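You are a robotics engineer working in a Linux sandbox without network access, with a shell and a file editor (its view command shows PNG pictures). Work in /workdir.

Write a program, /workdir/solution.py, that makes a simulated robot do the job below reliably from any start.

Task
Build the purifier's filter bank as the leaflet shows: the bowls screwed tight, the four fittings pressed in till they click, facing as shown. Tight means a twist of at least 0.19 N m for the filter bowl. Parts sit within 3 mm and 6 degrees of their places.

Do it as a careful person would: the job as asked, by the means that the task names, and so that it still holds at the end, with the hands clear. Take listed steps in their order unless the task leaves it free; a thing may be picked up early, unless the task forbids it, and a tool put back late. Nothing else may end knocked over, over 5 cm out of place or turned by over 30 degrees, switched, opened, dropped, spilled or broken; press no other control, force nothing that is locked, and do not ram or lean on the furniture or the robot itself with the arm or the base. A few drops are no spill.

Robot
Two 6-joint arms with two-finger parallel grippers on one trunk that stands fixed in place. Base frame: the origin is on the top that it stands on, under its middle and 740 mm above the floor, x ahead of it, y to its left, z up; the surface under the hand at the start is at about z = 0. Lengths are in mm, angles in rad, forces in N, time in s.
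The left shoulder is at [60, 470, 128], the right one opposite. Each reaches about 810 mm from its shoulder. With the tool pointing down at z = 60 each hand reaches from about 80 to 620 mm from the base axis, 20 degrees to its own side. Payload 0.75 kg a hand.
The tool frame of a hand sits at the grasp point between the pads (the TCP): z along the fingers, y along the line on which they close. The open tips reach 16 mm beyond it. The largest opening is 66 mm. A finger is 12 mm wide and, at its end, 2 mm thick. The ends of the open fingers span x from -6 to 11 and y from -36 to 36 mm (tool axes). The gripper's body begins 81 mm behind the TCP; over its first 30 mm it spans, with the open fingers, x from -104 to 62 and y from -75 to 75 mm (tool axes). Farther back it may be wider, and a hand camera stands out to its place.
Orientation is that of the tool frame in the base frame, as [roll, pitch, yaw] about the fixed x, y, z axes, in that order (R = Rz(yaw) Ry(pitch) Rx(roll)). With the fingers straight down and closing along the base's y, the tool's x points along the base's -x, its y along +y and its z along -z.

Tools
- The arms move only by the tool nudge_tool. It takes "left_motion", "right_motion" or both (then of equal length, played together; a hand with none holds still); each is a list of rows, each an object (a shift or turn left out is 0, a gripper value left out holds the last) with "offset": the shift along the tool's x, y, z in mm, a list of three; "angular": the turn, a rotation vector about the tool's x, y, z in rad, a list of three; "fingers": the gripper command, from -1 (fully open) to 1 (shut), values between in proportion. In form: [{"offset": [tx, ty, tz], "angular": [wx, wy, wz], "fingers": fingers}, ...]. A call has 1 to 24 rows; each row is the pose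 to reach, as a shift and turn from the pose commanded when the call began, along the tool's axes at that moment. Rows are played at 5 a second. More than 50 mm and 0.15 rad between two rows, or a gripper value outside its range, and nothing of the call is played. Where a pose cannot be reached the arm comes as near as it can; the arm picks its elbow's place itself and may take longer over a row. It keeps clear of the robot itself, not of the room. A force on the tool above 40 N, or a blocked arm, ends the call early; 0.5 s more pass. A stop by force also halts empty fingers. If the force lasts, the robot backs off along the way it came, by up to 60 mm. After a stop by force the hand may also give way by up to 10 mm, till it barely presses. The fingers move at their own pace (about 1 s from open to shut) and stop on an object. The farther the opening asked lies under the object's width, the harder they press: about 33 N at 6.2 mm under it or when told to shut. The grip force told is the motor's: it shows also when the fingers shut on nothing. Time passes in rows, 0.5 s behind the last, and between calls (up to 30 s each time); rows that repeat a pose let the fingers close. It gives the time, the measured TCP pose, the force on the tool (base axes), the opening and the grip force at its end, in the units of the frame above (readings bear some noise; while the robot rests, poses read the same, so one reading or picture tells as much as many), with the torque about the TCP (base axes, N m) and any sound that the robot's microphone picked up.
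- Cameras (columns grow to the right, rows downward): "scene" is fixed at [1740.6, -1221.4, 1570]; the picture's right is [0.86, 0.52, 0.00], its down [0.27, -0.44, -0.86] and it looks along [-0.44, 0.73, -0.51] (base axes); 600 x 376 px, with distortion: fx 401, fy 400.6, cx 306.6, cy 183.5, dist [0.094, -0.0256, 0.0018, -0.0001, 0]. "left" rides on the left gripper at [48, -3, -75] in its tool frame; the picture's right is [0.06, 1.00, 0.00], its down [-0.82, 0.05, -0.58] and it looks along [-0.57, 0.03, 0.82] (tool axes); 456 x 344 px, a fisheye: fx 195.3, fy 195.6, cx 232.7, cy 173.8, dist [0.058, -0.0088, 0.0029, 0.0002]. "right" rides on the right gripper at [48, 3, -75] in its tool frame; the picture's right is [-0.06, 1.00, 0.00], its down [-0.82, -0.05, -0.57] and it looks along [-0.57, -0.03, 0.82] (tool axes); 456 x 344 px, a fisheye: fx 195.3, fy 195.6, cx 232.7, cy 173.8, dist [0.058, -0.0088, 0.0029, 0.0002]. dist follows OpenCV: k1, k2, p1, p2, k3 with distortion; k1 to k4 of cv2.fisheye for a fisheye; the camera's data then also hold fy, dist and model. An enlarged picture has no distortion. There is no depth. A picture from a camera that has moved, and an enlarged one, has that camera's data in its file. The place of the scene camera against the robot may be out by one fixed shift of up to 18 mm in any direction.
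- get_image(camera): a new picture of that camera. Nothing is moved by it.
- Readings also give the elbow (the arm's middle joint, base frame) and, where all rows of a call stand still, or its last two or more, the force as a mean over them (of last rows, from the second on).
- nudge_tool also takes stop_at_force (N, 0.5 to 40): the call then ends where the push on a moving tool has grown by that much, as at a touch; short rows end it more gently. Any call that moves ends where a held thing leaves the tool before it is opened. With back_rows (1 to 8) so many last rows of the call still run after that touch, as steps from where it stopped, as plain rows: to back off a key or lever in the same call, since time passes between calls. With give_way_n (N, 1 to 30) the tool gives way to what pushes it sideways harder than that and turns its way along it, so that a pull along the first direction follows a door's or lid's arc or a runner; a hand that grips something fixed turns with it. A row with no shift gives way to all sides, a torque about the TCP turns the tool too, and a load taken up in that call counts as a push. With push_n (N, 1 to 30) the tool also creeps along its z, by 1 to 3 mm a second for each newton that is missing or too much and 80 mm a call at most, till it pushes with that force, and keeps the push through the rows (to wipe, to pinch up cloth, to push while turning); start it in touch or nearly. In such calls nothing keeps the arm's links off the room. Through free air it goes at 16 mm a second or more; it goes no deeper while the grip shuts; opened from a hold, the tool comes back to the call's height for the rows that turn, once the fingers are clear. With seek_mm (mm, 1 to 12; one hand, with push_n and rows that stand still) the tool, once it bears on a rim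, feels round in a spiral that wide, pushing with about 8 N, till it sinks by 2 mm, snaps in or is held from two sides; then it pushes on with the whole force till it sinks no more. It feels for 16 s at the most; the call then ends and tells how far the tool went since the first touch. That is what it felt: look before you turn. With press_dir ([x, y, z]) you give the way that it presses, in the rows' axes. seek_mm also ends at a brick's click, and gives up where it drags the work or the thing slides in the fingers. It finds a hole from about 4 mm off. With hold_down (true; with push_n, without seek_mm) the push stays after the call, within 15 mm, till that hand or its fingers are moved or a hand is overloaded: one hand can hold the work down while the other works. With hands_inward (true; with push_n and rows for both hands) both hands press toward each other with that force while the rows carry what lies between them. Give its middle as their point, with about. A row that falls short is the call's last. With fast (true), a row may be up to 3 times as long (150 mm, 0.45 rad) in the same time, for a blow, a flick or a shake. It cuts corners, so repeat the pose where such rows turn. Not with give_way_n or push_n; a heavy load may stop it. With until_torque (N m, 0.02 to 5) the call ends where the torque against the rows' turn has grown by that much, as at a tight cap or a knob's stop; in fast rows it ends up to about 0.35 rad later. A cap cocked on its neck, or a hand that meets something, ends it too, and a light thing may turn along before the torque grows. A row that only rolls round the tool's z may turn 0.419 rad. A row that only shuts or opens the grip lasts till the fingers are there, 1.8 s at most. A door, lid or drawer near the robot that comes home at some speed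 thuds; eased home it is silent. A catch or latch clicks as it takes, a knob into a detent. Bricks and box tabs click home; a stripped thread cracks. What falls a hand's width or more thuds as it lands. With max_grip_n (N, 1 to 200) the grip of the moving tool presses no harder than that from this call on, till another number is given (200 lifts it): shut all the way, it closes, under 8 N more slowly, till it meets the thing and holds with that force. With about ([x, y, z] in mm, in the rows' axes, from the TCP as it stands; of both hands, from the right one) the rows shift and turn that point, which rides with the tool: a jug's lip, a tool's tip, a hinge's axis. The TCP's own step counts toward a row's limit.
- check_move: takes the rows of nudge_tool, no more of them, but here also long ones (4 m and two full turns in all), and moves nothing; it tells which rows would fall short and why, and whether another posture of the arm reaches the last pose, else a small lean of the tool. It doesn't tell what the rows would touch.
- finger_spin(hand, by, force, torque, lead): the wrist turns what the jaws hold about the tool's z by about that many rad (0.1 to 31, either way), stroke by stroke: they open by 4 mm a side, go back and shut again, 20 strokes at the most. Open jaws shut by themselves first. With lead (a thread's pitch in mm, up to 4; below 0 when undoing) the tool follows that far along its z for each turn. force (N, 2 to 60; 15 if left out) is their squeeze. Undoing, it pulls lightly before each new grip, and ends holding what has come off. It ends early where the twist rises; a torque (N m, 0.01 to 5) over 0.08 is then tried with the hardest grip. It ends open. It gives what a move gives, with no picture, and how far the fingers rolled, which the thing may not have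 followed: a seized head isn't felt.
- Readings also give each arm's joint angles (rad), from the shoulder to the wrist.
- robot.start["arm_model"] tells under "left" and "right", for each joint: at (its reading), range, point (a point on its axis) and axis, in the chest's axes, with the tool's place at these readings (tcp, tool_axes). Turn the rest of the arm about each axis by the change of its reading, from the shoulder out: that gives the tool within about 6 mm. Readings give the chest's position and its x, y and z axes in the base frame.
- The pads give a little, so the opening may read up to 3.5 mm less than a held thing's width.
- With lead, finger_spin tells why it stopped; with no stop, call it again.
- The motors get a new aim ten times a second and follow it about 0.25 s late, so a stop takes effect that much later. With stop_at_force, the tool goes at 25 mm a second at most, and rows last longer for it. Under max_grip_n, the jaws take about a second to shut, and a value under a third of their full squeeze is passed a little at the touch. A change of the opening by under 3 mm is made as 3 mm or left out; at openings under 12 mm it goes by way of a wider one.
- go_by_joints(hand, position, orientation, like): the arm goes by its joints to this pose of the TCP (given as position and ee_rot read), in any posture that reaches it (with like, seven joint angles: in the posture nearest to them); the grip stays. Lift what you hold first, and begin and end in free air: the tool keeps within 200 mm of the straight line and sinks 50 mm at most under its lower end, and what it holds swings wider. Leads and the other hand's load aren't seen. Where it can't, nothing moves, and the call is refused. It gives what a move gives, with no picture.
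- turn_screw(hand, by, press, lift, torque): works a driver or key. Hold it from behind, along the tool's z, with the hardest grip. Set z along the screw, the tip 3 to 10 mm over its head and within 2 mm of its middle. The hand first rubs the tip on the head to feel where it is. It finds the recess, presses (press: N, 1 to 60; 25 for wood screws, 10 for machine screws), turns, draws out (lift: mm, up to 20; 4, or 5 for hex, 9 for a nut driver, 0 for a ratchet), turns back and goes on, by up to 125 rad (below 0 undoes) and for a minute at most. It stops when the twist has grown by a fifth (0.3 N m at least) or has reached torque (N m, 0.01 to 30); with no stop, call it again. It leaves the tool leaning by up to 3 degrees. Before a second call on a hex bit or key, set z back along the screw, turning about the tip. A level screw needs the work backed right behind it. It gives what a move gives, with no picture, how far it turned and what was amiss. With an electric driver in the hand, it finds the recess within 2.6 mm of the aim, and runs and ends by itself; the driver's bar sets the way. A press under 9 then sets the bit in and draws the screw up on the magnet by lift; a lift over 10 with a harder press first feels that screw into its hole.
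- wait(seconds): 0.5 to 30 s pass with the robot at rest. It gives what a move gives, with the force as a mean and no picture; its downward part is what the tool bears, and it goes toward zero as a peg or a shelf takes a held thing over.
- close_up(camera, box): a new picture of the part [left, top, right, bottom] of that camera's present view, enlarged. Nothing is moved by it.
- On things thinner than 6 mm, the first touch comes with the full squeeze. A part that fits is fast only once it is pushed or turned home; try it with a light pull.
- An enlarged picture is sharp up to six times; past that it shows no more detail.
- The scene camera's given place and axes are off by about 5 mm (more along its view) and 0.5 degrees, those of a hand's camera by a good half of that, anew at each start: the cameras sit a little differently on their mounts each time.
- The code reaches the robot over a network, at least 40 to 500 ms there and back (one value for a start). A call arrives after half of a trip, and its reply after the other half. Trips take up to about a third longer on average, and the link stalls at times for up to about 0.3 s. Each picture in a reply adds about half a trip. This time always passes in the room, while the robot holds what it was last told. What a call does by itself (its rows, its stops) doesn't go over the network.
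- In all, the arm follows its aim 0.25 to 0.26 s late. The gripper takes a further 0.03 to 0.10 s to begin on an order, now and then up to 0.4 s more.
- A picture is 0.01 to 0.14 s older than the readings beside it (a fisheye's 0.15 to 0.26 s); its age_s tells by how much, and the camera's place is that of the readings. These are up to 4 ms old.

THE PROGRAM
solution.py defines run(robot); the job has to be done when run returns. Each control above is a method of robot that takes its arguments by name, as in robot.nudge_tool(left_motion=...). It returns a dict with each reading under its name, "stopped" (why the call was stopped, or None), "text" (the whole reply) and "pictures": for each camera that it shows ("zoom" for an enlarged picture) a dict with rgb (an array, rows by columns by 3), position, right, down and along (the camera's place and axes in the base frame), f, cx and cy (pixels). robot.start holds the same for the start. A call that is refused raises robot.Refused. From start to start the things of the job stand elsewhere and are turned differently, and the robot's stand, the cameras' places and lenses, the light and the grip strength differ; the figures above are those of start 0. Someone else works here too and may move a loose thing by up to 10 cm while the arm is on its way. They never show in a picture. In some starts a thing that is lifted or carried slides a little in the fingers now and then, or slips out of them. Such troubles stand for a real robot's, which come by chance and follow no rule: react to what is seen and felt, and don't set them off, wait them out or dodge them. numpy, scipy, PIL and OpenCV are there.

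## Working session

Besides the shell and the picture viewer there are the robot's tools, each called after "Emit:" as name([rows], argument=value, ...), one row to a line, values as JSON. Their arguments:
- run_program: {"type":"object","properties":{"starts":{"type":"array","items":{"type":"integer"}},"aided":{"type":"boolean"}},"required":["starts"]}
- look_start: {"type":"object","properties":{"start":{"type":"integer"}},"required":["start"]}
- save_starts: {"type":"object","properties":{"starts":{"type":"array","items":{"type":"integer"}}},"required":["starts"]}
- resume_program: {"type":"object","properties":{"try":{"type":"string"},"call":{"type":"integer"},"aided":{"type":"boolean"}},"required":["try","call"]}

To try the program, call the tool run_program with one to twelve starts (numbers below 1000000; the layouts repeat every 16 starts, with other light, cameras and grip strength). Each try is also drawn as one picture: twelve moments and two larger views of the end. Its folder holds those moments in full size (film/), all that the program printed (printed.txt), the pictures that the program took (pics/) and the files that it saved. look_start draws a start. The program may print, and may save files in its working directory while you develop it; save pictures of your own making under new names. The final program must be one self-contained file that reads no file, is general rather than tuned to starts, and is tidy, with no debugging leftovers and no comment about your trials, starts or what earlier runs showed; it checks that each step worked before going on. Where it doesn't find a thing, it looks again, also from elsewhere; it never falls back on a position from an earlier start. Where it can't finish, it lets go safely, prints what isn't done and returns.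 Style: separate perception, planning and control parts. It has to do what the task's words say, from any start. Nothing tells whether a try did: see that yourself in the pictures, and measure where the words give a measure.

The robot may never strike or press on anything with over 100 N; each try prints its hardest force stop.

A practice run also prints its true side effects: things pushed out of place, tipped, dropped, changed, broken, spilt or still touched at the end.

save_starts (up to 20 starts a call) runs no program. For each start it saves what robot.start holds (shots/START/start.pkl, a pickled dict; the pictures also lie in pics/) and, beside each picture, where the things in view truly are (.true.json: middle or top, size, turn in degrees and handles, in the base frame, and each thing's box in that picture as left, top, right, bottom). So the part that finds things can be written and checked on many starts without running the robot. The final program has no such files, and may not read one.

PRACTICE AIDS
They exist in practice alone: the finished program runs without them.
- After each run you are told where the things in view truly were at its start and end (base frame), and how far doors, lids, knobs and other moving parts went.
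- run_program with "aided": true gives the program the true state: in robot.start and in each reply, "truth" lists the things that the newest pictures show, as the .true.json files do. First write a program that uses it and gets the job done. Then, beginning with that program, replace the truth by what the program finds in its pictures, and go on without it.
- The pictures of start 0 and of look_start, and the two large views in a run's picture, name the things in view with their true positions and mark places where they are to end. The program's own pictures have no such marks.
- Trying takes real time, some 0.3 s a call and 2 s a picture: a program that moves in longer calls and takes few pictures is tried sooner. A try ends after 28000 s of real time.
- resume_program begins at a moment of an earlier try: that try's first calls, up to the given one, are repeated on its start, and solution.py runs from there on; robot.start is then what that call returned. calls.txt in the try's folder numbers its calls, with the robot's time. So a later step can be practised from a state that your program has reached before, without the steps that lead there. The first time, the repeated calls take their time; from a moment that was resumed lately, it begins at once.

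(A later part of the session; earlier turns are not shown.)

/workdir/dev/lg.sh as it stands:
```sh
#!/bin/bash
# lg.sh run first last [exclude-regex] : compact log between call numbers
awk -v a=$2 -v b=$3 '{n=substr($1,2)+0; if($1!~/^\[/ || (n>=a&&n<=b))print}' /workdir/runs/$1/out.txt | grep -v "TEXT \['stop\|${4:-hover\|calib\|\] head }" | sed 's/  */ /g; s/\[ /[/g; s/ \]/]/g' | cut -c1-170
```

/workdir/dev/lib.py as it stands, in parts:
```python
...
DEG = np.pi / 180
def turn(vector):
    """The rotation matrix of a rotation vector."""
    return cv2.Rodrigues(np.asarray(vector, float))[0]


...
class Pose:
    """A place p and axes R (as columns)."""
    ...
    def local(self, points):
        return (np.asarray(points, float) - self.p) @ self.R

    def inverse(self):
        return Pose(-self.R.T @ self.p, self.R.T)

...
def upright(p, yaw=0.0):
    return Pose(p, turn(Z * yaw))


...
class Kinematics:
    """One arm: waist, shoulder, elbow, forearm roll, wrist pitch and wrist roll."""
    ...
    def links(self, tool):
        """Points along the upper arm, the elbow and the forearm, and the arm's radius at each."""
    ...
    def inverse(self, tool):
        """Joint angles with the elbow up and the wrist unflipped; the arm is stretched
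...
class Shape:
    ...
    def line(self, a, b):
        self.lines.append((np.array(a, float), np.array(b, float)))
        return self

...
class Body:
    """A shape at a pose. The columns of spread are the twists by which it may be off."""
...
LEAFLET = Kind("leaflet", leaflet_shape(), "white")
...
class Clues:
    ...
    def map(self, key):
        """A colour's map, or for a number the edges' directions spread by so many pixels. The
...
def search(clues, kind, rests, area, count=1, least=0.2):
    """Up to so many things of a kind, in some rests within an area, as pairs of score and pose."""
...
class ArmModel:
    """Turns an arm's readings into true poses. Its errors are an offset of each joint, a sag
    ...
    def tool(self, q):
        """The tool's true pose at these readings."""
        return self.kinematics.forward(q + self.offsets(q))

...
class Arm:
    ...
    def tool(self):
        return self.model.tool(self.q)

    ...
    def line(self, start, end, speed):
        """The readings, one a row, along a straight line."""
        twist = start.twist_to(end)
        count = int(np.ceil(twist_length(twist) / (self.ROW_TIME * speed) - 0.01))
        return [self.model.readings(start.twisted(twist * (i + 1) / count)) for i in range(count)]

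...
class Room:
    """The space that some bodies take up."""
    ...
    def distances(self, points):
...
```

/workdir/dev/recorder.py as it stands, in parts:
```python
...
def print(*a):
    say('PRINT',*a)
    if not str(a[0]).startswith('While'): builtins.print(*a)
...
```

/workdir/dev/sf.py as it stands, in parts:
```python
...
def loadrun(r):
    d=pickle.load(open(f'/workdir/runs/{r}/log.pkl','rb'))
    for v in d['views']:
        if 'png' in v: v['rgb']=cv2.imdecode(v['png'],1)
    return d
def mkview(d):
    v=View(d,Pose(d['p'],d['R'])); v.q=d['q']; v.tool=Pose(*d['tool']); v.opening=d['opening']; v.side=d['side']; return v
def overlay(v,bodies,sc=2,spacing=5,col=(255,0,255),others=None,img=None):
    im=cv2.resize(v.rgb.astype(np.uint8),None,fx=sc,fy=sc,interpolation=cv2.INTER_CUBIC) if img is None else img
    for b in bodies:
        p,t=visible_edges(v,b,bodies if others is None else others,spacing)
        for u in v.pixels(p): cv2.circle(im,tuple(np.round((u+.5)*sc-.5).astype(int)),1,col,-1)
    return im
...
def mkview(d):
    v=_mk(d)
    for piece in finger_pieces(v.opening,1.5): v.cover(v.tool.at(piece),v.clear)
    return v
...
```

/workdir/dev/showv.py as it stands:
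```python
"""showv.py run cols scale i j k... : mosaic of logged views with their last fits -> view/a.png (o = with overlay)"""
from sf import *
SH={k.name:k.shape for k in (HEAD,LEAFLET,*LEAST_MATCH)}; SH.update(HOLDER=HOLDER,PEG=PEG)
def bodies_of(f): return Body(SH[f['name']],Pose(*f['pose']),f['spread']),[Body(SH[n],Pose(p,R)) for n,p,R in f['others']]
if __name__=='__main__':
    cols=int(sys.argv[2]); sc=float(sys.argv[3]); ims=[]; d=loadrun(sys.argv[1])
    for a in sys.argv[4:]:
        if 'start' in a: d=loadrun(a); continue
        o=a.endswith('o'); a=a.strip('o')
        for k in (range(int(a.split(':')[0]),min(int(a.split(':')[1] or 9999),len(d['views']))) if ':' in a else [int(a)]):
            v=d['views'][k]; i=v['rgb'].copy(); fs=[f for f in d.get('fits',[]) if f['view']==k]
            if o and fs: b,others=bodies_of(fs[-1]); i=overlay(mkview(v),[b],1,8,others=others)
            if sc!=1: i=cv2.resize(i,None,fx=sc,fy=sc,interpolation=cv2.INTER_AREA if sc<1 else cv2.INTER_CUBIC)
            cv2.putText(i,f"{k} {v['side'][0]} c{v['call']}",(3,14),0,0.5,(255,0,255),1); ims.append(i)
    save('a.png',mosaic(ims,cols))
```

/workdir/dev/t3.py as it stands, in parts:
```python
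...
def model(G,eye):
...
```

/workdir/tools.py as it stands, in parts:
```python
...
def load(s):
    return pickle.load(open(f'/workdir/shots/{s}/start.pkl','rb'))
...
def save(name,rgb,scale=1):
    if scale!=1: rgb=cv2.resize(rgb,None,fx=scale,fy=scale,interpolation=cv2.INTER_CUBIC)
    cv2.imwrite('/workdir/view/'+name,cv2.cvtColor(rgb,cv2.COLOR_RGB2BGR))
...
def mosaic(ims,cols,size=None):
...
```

```bash
cd /workdir && grep -n -i "seal" runs/011*/out.txt runs/010*/out.txt runs/013*/out.txt | cut -c1-220 | head -30; python3 - <<'E'
import json,glob
for f in glob.glob('/workdir/shots/0/*.true.json')+glob.glob('/workdir/shots/0/pics/*scene*.true.json'):
    d=json.load(open(f)); print(f, str(d)[:1500]); break
E
```

```text
runs/011_start0/out.txt:55:[88] rubber seal seen [444.85 194.25   3.1 ] 0.0 229 0.94
runs/011_start0/out.txt:65:    h,hold=put2(L,SEAL,hold,head,xy,121,62,hL,[tube],high=140,tube=tube,own=True); release2(L,46,80); head=flat(h); photo(L,hL,'seal')
runs/011_start14/out.txt:54:[86] rubber seal seen [439.27 201.79   0.29] 0.0 201 0.09
runs/011_start4/out.txt:54:[89] rubber seal seen [442.07 197.81   3.64] 0.0 221 0.92
runs/011_start4/out.txt:70:[112] TRUTH [('rubber seal', [439.0, -139.0, 41.0], -55.0, 90, [18.0, 64.0])]
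runs/011_start4/out.txt:154:[253] TRUTH [('filter head', [410.0, -46.0, 24.0], 49.0, 0, [0.0, 47.0]), ('rubber seal', [377.0, -148.0, 41.0], -89.0, 90, [18.0, 64.0]), ('filter bowl', [397.0, -35.0, 81.0], -104.0, 0, [25.
runs/010_start0/out.txt:35:[54] rubber seal seen [446.03 192.93   3.56] 0.0 225 0.93
runs/010_start0/out.txt:59:[89] TRUTH [('rubber seal', [448.0, -100.0, 30.0], 92.0, 0, [25.0, 34.0])]
runs/010_start0/out.txt:162:[250] TRUTH [('filter head', [419.0, -33.0, 24.0], 89.0, 0, [0.0, 47.0]), ('rubber seal', [447.0, -96.0, 30.0], 91.0, 0, [25.0, 34.0]), ('filter bowl', [401.0, -32.0, 84.0], -55.0, 0, [28.0, 1
runs/010_start0/out.txt:196:[289] TRUTH [('filter head', [419.0, -34.0, 24.0], 89.0, 0, [0.0, 47.0]), ('core tube', [401.0, -34.0, 73.0], 71.0, 0, [25.0, 121.0]), ('rubber seal', [446.0, -98.0, 30.0], 90.0, 0, [25.0, 34.
/workdir/shots/0/pics/000_scene.true.json {'time_s': 0.0, 'things': [{'name': 'filter head', 'centre': [419.0, -38.0, 24.0], 'size': [300.0, 132.0, 47.0], 'yaw': 91.0, 'tilt': 0, 'foot_top_z': [0.0, 47.0], 'box': [186, 247, 242, 293]}, {'name': 'core tube', 'centre': [366.0, 185.0, 52.0], 'size': [18.0, 18.0, 96.0], 'yaw': 92.0, 'tilt': 0, 'foot_top_z': [4.0, 100.0], 'box': [231, 232, 236, 246]}, {'name': 'rubber seal', 'centre': [446.0, 188.0, 9.0], 'size': [32.0, 32.0, 9.0], 'yaw': 92.0, 'tilt': 0, 'foot_top_z': [4.0, 13.0]}, {'name': 'sediment cartridge', 'centre': [472.0, -255.0, 44.0], 'size': [38.0, 38.0, 79.0], 'yaw': 90.0, 'tilt': 0, 'foot_top_z': [4.0, 83.0], 'box': [188, 286, 198, 303]}, {'name': 'end cap', 'centre': [550.0, -415.0, 11.0], 'size': [34.0, 34.0, 14.0], 'yaw': 90.0, 'tilt': 0, 'foot_top_z': [4.0, 18.0], 'box': [176, 324, 185, 332]}, {'name': 'core tube', 'centre': [363.0, 265.0, 52.0], 'size': [18.0, 18.0, 96.0],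 'yaw': 92.0, 'tilt': 0, 'foot_top_z': [4.0, 100.0], 'box': [239, 225, 243, 239]}, {'name': 'rubber seal', 'centre': [443.0, 268.0, 9.0], 'size': [32.0, 32.0, 9.0], 'yaw': 92.0, 'tilt': 0, 'foot_top_z': [4.0, 13.0]}, {'name': 'carbon cartridge', 'centre': [472.0, -415.0, 44.0], 'size': [38.0, 38.0, 79.0], 'yaw': 90.0, 'tilt': 0, 'foot_top_z': [4.0, 83.0], 'box': [162, 308, 173, 325]}, {'name': 'end cap', 'centre': [550.0, -335.0, 11.0], 'size': [34.0, 34.0, 14.0], 'yaw': 90.0, 'tilt': 0, 'foot_top_z': [4.0, 18.0], 'box': [189, 312, 197, 320]}, {'name': 'core tube', 'centre': [361.0, 34
```

```bash
cd /workdir && grep -h "leant\|leaflet" runs/014_start5/out.txt runs/014_start9/out.txt runs/014_start0/out.txt | cut -c1-150 | head -30; cat > dev/t35.py <<'E'
from sf import *
import re
run=sys.argv[1]
d=pickle.load(open(f'/workdir/runs/{run}/log.pkl','rb'))
txt=open(f'/workdir/runs/{run}/out.txt').read()
m=re.search(r"leaflet \[\(\(?([\d.]+)\)?, \(\[\s*([-\d.]+),\s*([-\d.]+),\s*([-\d.]+)\s*\]\), (-?\d+)",txt); print(m.groups())
lf=upright((float(m[2]),float(m[3]),0),float(m[5])*DEG)
room=Room([Body(LEAFLET.shape,lf)])
K=Kinematics((60,470,128)); model=ArmModel(K,Pose()); model.errors=d['errors']['left']
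print(model.errors*1000)
for c in map(int,sys.argv[2:]):
    r=d['log'][c-1][2]
    q=K.inverse(Pose(r['left_position'],Rotation.from_euler('xyz',r['left_ee_rot']).as_matrix())); tool=model.tool(q)
    pts,rad=K.links(tool); dist=room.distances(pts); i=(dist-rad).argmin()
    print(c,d['log'][c-1][0],'q',q,'tool',tool.p.round(),'nearest',i,pts[i].round(),'leaflet frame',lf.local(pts[i]).round(),'dist',dist[i].round(1),'r',rad[i],'elbow',lf.local(pts[12]).round(),'wrist',lf.local(pts[-1]).round(),r['left_wrist_force'])
E
cd dev; python3 t35.py 014_start5 263 268 269 271 272 273 275; grep -n "leant" ../runs/014_start9/out.txt | head -3 | cut -c1-30
```

```text
[50 88s] leaflet [(np.float64(0.55), array([ 329.6, -140.8,    0. ]), -4)]
[272 406s] TEXT ['the left forearm leant on something, up to 11 N']
[275 413s] TEXT ['the left forearm leant on something, up to 11 N']
[50 104s] leaflet [(np.float64(0.55), array([338.6, 140. ,   0. ]), -1)]
[324 552s] TEXT ['the left upper arm leant on something, up to 16 N']
[325 554s] TEXT ['the left upper arm leant on something, up to 22 N']
[326 555s] TEXT ['the left upper arm leant on something, up to 26 N']
[327 556s] TEXT ['the left upper arm leant on something, up to 30 N']
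[328 558s] TEXT ['the left upper arm leant on something, up to 30 N']
[330 561s] TEXT ['the left upper arm leant on something, up to 35 N', 'hardest press of base, trunk or arm so far: 35 N']
[331 562s] TEXT ['the left upper arm leant on something, up to 35 N', 'hardest press of base, trunk or arm so far: 36 N']
[332 564s] TEXT ['the left upper arm leant on something, up to 35 N', 'hardest press of base, trunk or arm so far: 38 N']
[333 565s] TEXT ['the left upper arm leant on something, up to 35 N', 'hardest press of base, trunk or arm so far: 38 N']
[334 567s] TEXT ['the left upper arm leant on something, up to 35 N', 'hardest press of base, trunk or arm so far: 38 N']
[335 569s] TEXT ['the left upper arm leant on something, up to 35 N', 'hardest press of base, trunk or arm so far: 38 N']
[337 571s] TEXT ['the left upper arm leant on something, up to 36 N', 'hardest press of base, trunk or arm so far: 39 N']
[338 573s] TEXT ['the left upper arm leant on something, up to 38 N', 'hardest press of base, trunk or arm so far: 40 N', 'stops so far: 1', 'stopped 
[339 577s] TEXT ['the left upper arm leant on something, up to 32 N', 'hardest press of base, trunk or arm so far: 40 N', 'stops so far: 1']
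[408 684s] TEXT ['the left upper arm leant on something, up to 8 N', 'hardest press of base, trunk or arm so far: 40 N', 'stops so far: 1']
[409 686s] TEXT ['the left upper arm leant on something, up to 8 N', 'hardest press of base, trunk or arm so far: 40 N', 'stops so far: 1']
[522 903s] TEXT ['the left upper arm leant on something, up to 42 N', 'hardest press of base, trunk or arm so far: 41 N', 'stops so far: 2', 'stopped 
[523 904s] TEXT ['the left upper arm leant on something, up to 30 N', 'hardest press of base, trunk or arm so far: 41 N', 'stops so far: 2']
[524 905s] TEXT ['the left upper arm leant on something, up to 29 N', 'hardest press of base, trunk or arm so far: 41 N', 'stops so far: 2']
[525 908s] TEXT ['the left upper arm leant on something, up to 27 N', 'hardest press of base, trunk or arm so far: 41 N', 'stops so far: 2']
[50 88s] leaflet [(np.float64(0.58), array([269.3, -64.3,   0. ]), 3)]
213:[324 552s] TEXT ['the left
215:[325 554s] TEXT ['the left
217:[326 555s] TEXT ['the leftTraceback (most recent call last):
  File "/workdir/dev/t35.py", line 6, in <module>
    m=re.search(r"leaflet \[\(\(?([\d.]+)\)?, \(\[\s*([-\d.]+),\s*([-\d.]+),\s*([-\d.]+)\s*\]\), (-?\d+)",txt); print(m.groups())
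                                                                                                                      ^^^^^^^^
AttributeError: 'NoneType' object has no attribute 'groups'
```

```bash
cd /workdir/dev && python3 - <<'E'
s=open('t35.py').read()
a=s.index('m=re.search'); b=s.index('room=Room')
s=s[:a]+'''line=[l for l in txt.split('\\n') if '] leaflet' in l][0]; m=[float(x) for x in re.findall(r"-?\\d+\\.?\\d*",line.split('leaflet')[1].replace('float64',''))]; print(m)
lf=upright((m[1],m[2],0),m[4]*DEG)
'''+s[b:]
open('t35.py','w').write(s)
E
python3 t35.py 014_start5 263 268 269 271 272 273 275; python3 t35.py 014_start9 315 318 321 323 324 325 327 330 338 339 408 522; cd ..; dev/lg.sh 014_start9 300 340 'leant\|calib'
```

```text
[0.55, 329.6, -140.8, 0.0, -4.0]
[  -16.03    -2.68     5.      39.43   -24.61   -91.       0.61    -0.04  1097.    4679.29 -4337.35    -4.59     3.27    -3.5 ]
263 nudge_tool q [-0.98  1.09  0.35 -0.16  1.42  0.3 ] tool [395. -89.  64.] nearest 15 [287. 120. 230.] leaflet frame [-60. 257. 230.] dist 47.8 r 22 elbow [-105.  316.  220.] wrist [ 44. 118. 253.] [2.3, -2.8, 0.9]
268 nudge_tool q [-1.02  0.73  0.85 -0.04  1.19  0.08] tool [379. -65. 128.] nearest 18 [288.  89. 312.] leaflet frame [-58. 226. 312.] dist 86.4 r 30 elbow [-144.  349.  313.] wrist [ -1. 144. 312.] [-0.7, 0.6, 0.3]
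269 go_by_joints q [-1.02  0.73  0.83 -0.04  1.19  0.09] tool [380. -65. 131.] nearest 18 [288.  89. 313.] leaflet frame [-58. 226. 313.] dist 87.3 r 30 elbow [-143.  349.  312.] wrist [ -0. 144. 314.] [-0.6, 0.2, -0.4]
[0.55, 338.6, 140.0, 0.0, -1.0]
[   13.96     0.05    -2.93    -6.44     4.26    68.86     2.01     0.25  4211.82 -1723.27 -5168.66     1.73    -8.28     2.14]
315 nudge_tool q [-1.    0.77  0.76 -0.04  1.23 -0.01] tool [397. -57. 131.] nearest 9 [219. 274. 302.] leaflet frame [-122.  131.  302.] dist 33.2 r 27 elbow [-114.   76.  305.] wrist [  26. -130.  317.] [5.5, -9.4, 1.4]
318 nudge_tool q [-1.    0.75  0.81 -0.03  1.18 -0.01] tool [398. -57. 125.] nearest 9 [217. 276. 307.] leaflet frame [-124.  134.  307.] dist 37.5 r 27 elbow [-116.   79.  307.] wrist [  25. -128.  309.] [6.5, -8.7, 2.8]
321 nudge_tool q [-1.01  0.8   0.68 -0.    1.3  -0.02] tool [396. -58. 136.] nearest 10 [199. 254. 295.] leaflet frame [-142.  112.  295.] dist 25.6 r 27 elbow [-114.   70.  299.] wrist [  24. -137.  323.] [-5.2, 10.8, -3.2]
[301 523s] hover 8 [-0.1 -0.1 2.6]
[302 524s] hover 4 [-0.1 -0.4 3.1]
[304 526s] load rubber seal 97 182 0.91 [-2.2 -0. -2.7 -0.3 -1.5 0.1] match 0.54
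[304 526s] TRY rubber seal 3 [-0.2 -1.1 -1.9] aim [-1.9 -0.5 0.] F [1.8, -2.5, 2.6]
[307 530s] load rubber seal 98 181 0.87 [-0.2 0. -0.5 -0.6 -1.3 0.3] match 0.53
[308 530s] head 99 125 0.75 [0.1 0.1 -0.5 0. 0. -0.1]
[309 533s] hover 8 [-1. -0.5 8.]
[310 534s] hover 4 [0.7 -0.2 4.3]
[312 536s] load rubber seal 100 181 0.88 [-0.2 -0. -0.4 0.2 -0.2 -0.1] match 0.53
[312 536s] TRY rubber seal 4 [1.3 -0.3 -1.9] aim [-0.4 0.2 0.] F [5.5, -8.5, 1.9]
[314 539s] hover 8 [2.4 -0. 6.7]
[315 541s] hover 4 [1.4 0.2 1.5]
[316 542s] hover 3 [1.9 0.6 1.5]
[317 543s] hover 3 [1.6 0.7 0.4]
[319 545s] load rubber seal 101 186 0.89 [-1.7 -0. -2.3 1.2 -1.7 -0.4] match 0.55
[319 545s] TRY rubber seal 5 [-0.5 2.2 -1.5] aim [-2.8 1.2 0.] F [6.5, -8.7, 2.8]
[322 549s] load rubber seal 102 181 0.9 [0.3 0. 0.1 0.8 -1.5 -0.3] match 0.53
[323 549s] head 103 136 0.8 [-0.1 0.1 -0.5 0. 0. 0.]
[324 552s] hover 8 [-0.8 3. 17.1]
[325 554s] hover 4 [0.4 2. 12.6]
[326 555s] hover 3 [2.1 1. 9.3]
[327 556s] hover 3 [0.7 0.6 7.2]
[329 558s] load rubber seal 104 191 0.89 [-3.5 0.7 -2.3 -2. -1.3 0.6] match 0.56
[329 558s] TRY rubber seal 6 [0.6 -3.5 -1.7] aim [-1.7 -1.8 0.] F [4.1, -5.8, 2.0]
[331 562s] hover 8 [-0.5 -12.2 12.]
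[332 564s] hover 4 [0.5 -11.1 5.2]
[333 565s] hover 3 [0.8 -7. 13.]
[334 567s] hover 3 [1. -6.2 11.]
[336 569s] load rubber seal 105 226 0.89 [-4.6 0.6 -4.2 -2. -0.7 0.4] match 0.6
[336 569s] TRY rubber seal 7 [1. -2.6 -1.7] aim [-1.8 2.2 0.] F [-1.4, -0.4, 2.5]
[338 573s] STOPPED nudge_tool stopped in row 3 (left hand): the arm was blocked (upper arm on something outside); the commanded pose is now the measured one
[338 573s] PRINT While fitting the rubber seal: stopped in row 3 (left hand): the arm was blocked (upper arm on something outside); the commanded pose is now the measured
[340 578s] TEXT ['hardest press of base, trunk or arm so far: 40 N', 'stops so far: 1']Traceback (most recent call last):
  File "/workdir/dev/t35.py", line 13, in <module>
    q=K.inverse(Pose(r['left_position'],Rotation.from_euler('xyz',r['left_ee_rot']).as_matrix())); tool=model.tool(q)
                     ~^^^^^^^^^^^^^^^^^
KeyError: 'left_position'
Traceback (most recent call last):
  File "/workdir/dev/t35.py", line 13, in <module>
    q=K.inverse(Pose(r['left_position'],Rotation.from_euler('xyz',r['left_ee_rot']).as_matrix())); tool=model.tool(q)
                     ~^^^^^^^^^^^^^^^^^
KeyError: 'left_position'
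```

```bash
cd /workdir/dev && sed -i "s/    r=d\['log'\]\[c-1\]\[2\]/    r=d['log'][c-1][2]\n    if 'left_position' not in r: continue/; s/,'tool',tool.p.round(),'nearest',i,pts\[i\].round()/,'tool',tool.p.round(),i/; s/,'wrist',lf.local(pts\[-1\]).round(),r\['left_wrist_force'\]//; s/c,d\['log'\]\[c-1\]\[0\],'q',q,/c,/; s/^print(model.errors.*//" t35.py; python3 t35.py 014_start5 269 272 275; python3 t35.py 014_start9 309 314 318 320 321 324 325 326 327 328 330 331 333 338 339 407 408 409 522; python3 showv.py 014_start9 4 0.7 12 13 17 18; python3 - <<'E'
from sf import *
d=loadrun('014_start9')
lf=upright((338.6,140,0),-1*DEG)
ims=[overlay(mkview(d['views'][k]),[Body(LEAFLET.shape,lf)],1,8) for k in (12,13,17,18)]
d=loadrun('014_start5')
lf=upright((329.6,-140.8,0),-4*DEG)
ims+=[overlay(mkview(d['views'][k]),[Body(LEAFLET.shape,lf)],1,8) for k in (12,13,17,18)]
save('a.png',mosaic([cv2.resize(i,None,fx=.7,fy=.7,interpolation=cv2.INTER_AREA) for i in ims],4))
E
```

```text
[0.55, 329.6, -140.8, 0.0, -4.0]
269 tool [380. -65. 131.] 18 leaflet frame [-58. 226. 313.] dist 87.3 r 30 elbow [-143.  349.  312.]
272 tool [350. -84. 130.] 18 leaflet frame [-129.  177.  299.] dist 30.4 r 30 elbow [-189.  314.  301.]
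275 tool [497. 290.  71.] 22 leaflet frame [ 53. 436. 252.] dist 227.8 r 30 elbow [-146.  520.  377.]
[0.55, 338.6, 140.0, 0.0, -1.0]
309 tool [396. -58. 138.] 9 leaflet frame [-124.  133.  305.] dist 36.0 r 27 elbow [-116.   77.  308.]
314 tool [397. -58. 137.] 9 leaflet frame [-121.  131.  301.] dist 31.7 r 27 elbow [-114.   75.  304.]
318 tool [398. -57. 125.] 9 leaflet frame [-124.  134.  307.] dist 37.5 r 27 elbow [-116.   79.  307.]
320 tool [398. -56. 134.] 10 leaflet frame [-141.  113.  296.] dist 26.8 r 27 elbow [-114.   72.  300.]
321 tool [396. -58. 136.] 10 leaflet frame [-142.  112.  295.] dist 25.6 r 27 elbow [-114.   70.  299.]
324 tool [396. -56. 145.] 10 leaflet frame [-142.  108.  290.] dist 21.2 r 27 elbow [-114.   67.  297.]
325 tool [396. -58. 140.] 10 leaflet frame [-142.  107.  289.] dist 20.0 r 27 elbow [-114.   66.  295.]
326 tool [396. -60. 137.] 10 leaflet frame [-141.  106.  287.] dist 18.6 r 27 elbow [-114.   65.  293.]
327 tool [395. -59. 135.] 10 leaflet frame [-141.  106.  287.] dist 18.2 r 27 elbow [-114.   65.  293.]
328 tool [392. -60. 122.] 10 leaflet frame [-143.  107.  290.] dist 22.0 r 27 elbow [-116.   65.  293.]
330 tool [386. -62. 141.] 10 leaflet frame [-141.  105.  285.] dist 17.2 r 27 elbow [-114.   64.  293.]
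331 tool [385. -60. 136.] 10 leaflet frame [-141.  105.  285.] dist 17.3 r 27 elbow [-114.   64.  292.]
333 tool [390. -59. 137.] 10 leaflet frame [-140.  106.  285.] dist 16.3 r 27 elbow [-112.   65.  292.]
338 tool [386. -57. 148.] 10 leaflet frame [-138.  108.  286.] dist 17.2 r 27 elbow [-110.   67.  295.]
339 tool [538.  98.  64.] 4 leaflet frame [-147.  235.  289.] dist 34.1 r 17 elbow [-29. 157. 288.]
407 tool [407. -57. 167.] 9 leaflet frame [-123.  128.  299.] dist 30.2 r 27 elbow [-117.   73.  308.]
408 tool [410. -59. 171.] 10 leaflet frame [-141.  110.  292.] dist 23.0 r 27 elbow [-114.   70.  302.]
409 tool [412. -60. 163.] 10 leaflet frame [-141.  111.  293.] dist 24.3 r 27 elbow [-114.   70.  302.]
522 tool [408. -75. 181.] 10 leaflet frame [-136.  109.  286.] dist 17.4 r 27 elbow [-109.   69.  298.]
```

View /workdir/view/a.png

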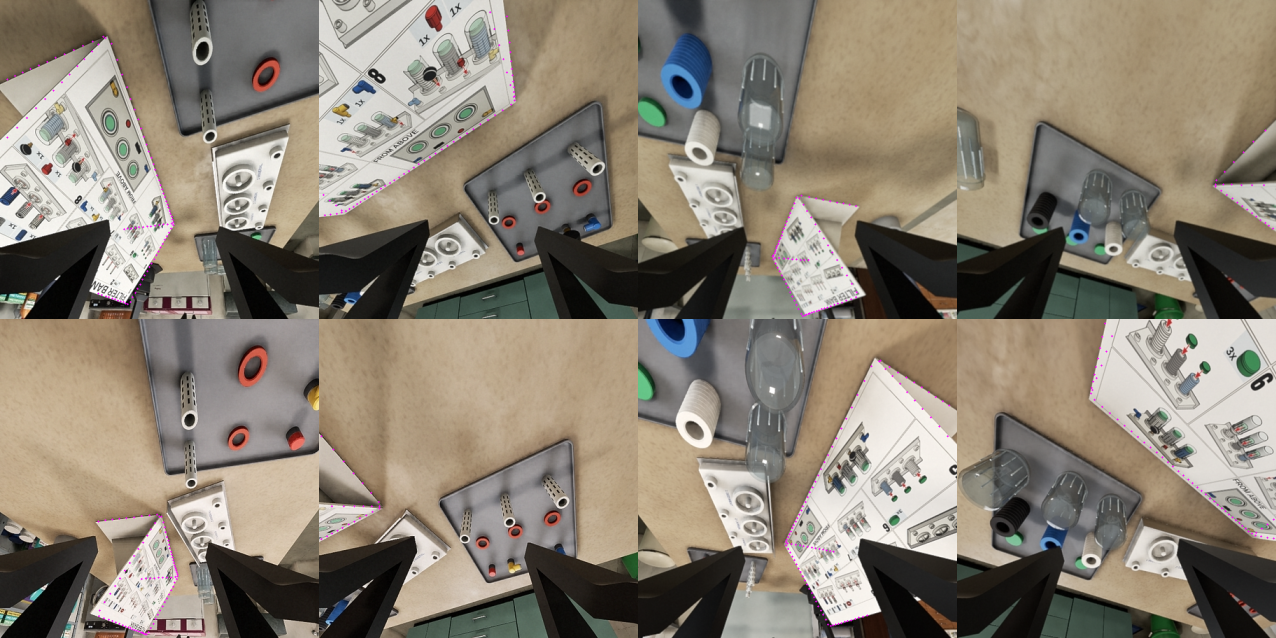

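```bash
cd /workdir/dev && cat > t36.py <<'E'
from sf import *
def series(run,side):
    d=pickle.load(open(f'/workdir/runs/{run}/log.pkl','rb'))
    K=Kinematics((60,470 if side=='left' else -470,128)); out=[]; prev=None; cprev=None
    for i,(name,k,r,cmd,_) in enumerate(d['log']):
        if f'{side}_position' not in r: continue
        q=K.inverse(Pose(r[f'{side}_position'],Rotation.from_euler('xyz',r[f'{side}_ee_rot']).as_matrix()))
        rows=k.get(f'{side}_motion')
        if rows and not r.get('stopped') and prev is not None:
            c0=Pose(*cmd[side]); cs=np.array([K.inverse(c0)]+[K.inverse(c0@Pose(x['offset'],turn(x['angular']))) for x in rows])
            out.append(dict(i=i+1,q0=prev,q=q,cs=cs,t=r['time']))
        prev=q
    return out
if __name__=='__main__':
    s=series(sys.argv[1],sys.argv[2]); a,b=map(int,sys.argv[3:5])
    for e in s:
        if a<=e['i']<=b:
            print(e['i'],len(e['cs'])-1,'dc',((e['cs'][-1]-e['cs'][0])*1000)[[0,1,2,4]].round(),'dq',((e['q']-e['q0'])*1000)[[0,1,2,4]].round(),'q-c',((e['q']-e['cs'][-1])*1000)[[0,1,2,4]].round())
E
python3 t36.py 014_start5 left 236 254; echo; python3 t36.py 014_start9 left 290 321
```

```text
237 4 dc [ 32.  69. -36. -41.] dq [ 33.  69. -36. -41.] q-c [-4.  1. 16.  4.]
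238 2 dc [ 3.  8. -5. -5.] dq [ 5.  9. -9. -3.] q-c [-2.  1. 12.  5.]
239 2 dc [ -5. -19.  12.  -1.] dq [-1.  1.  4. -1.] q-c [ 1. 20.  3.  5.]
240 2 dc [0. 0. 0. 0.] dq [ 1. -1.  1. -2.] q-c [ 3. 19.  4.  3.]
241 5 dc [  3. -82. -31.  55.] dq [ -0. -59. -23.  51.] q-c [-1. 42. 13. -0.]
243 19 dc [-281.  309. -888.  201.] dq [-278.  292. -884.  198.] q-c [ 2. 25. 16. -3.]
246 3 dc [  8. -28.  78. -88.] dq [  4.  -4.  69. -80.] q-c [-3. 49.  7.  4.]
249 6 dc [   4.  197. -375.  346.] dq [   4.  146. -353.  332.] q-c [ -4.  -1.  30. -10.]
250 2 dc [ -1. -21.  27. -20.] dq [ -0.  -3.   8. -11.] q-c [-2. 16. 11. -1.]
251 2 dc [ 1. 20.  7. -4.] dq [ 0.  6.  9. -7.] q-c [-3.  3. 13. -4.]
252 2 dc [  0. -40.  -5.   8.] dq [  1.   1. -12.  17.] q-c [-2. 44.  6.  5.]
253 4 dc [  0. -11.  61. -54.] dq [  0.  -4.  36. -41.] q-c [ -2.  51. -18.  19.]

290 2 dc [  1.   5. -60.  44.] dq [  0.  14. -62.  53.] q-c [-2. 14.  5.  7.]
291 3 dc [ -1. -45.  15.  -5.] dq [ -1. -16.  26. -16.] q-c [-2. 43. 16. -4.]
294 2 dc [ -4.  -8.  23. -13.] dq [ -1.  -7.  22. -14.] q-c [ 1. 44. 15. -6.]
295 2 dc [  1.  19.  14. -11.] dq [-0.  1.  4. -8.] q-c [ 0. 26.  5. -2.]
296 2 dc [-1. -1.  9. -5.] dq [-1. -2.  9.  1.] q-c [ 0. 25.  5.  3.]
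297 2 dc [-0.  0.  2. -4.] dq [ 0.  2. -4. -0.] q-c [ 0. 26. -1.  6.]
298 4 dc [ -0.  -0.  37. -36.] dq [ -1.  -2.  36. -41.] q-c [-0. 24. -2.  1.]
300 2 dc [  4.  35. -83.  71.] dq [  1.  13. -52.  62.] q-c [-4.  2. 29. -8.]
301 2 dc [ -3. -52.  36. -18.] dq [ 1. -3. 12. -8.] q-c [-0. 51.  5.  1.]
302 2 dc [  0.  -4.  12. -12.] dq [ -0.  -8.  16. -16.] q-c [-1. 47.  9. -2.]
303 4 dc [  0.  39.  32. -33.] dq [  1.  -3.  35. -41.] q-c [ -1.   5.  12. -10.]
305 3 dc [   0.   32. -115.  105.] dq [   0.   36. -112.  109.] q-c [-1.  9. 15. -5.]
306 3 dc [  4.   2. -10.   8.] dq [  1.   4. -16.  12.] q-c [-4. 12. 10. -1.]
309 2 dc [  6.  22. -36.  37.] dq [  6.  13. -16.  24.] q-c [ -5.   2.  30. -13.]
310 2 dc [ -1.   4.  11. -15.] dq [  1.  13. -12.   2.] q-c [-2. 11.  7.  3.]
311 4 dc [  0. -43.  52. -42.] dq [  0.  -7.  37. -39.] q-c [-2. 48. -9.  7.]
313 2 dc [ -5.  57. -94.  75.] dq [ -1.  19. -75.  71.] q-c [ 2. 10. 10.  3.]
314 2 dc [  7. -64.  57. -28.] dq [  2.  -8.  23. -14.] q-c [ -3.  66. -25.  16.]
315 2 dc [ -3.  -7.  32. -24.] dq [  0.  -6.  28. -20.] q-c [ -1.  67. -29.  20.]
316 2 dc [ -1.  -0.   4. -10.] dq [  1.  -5.  11. -13.] q-c [  1.  62. -21.  17.]
317 2 dc [-3.  0. -0.  3.] dq [-0. -2.  7. -5.] q-c [  3.  60. -15.   8.]
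318 3 dc [ -1.  -1.  36. -35.] dq [  0. -10.  37. -36.] q-c [  4.  51. -13.   7.]
320 3 dc [  -7.   87. -149.  124.] dq [  -6.   43. -118.  112.] q-c [ 4.  7. 18. -4.]
321 3 dc [ -4.   4. -14.  10.] dq [ -5.   5. -15.  10.] q-c [ 3.  7. 18. -4.]
```

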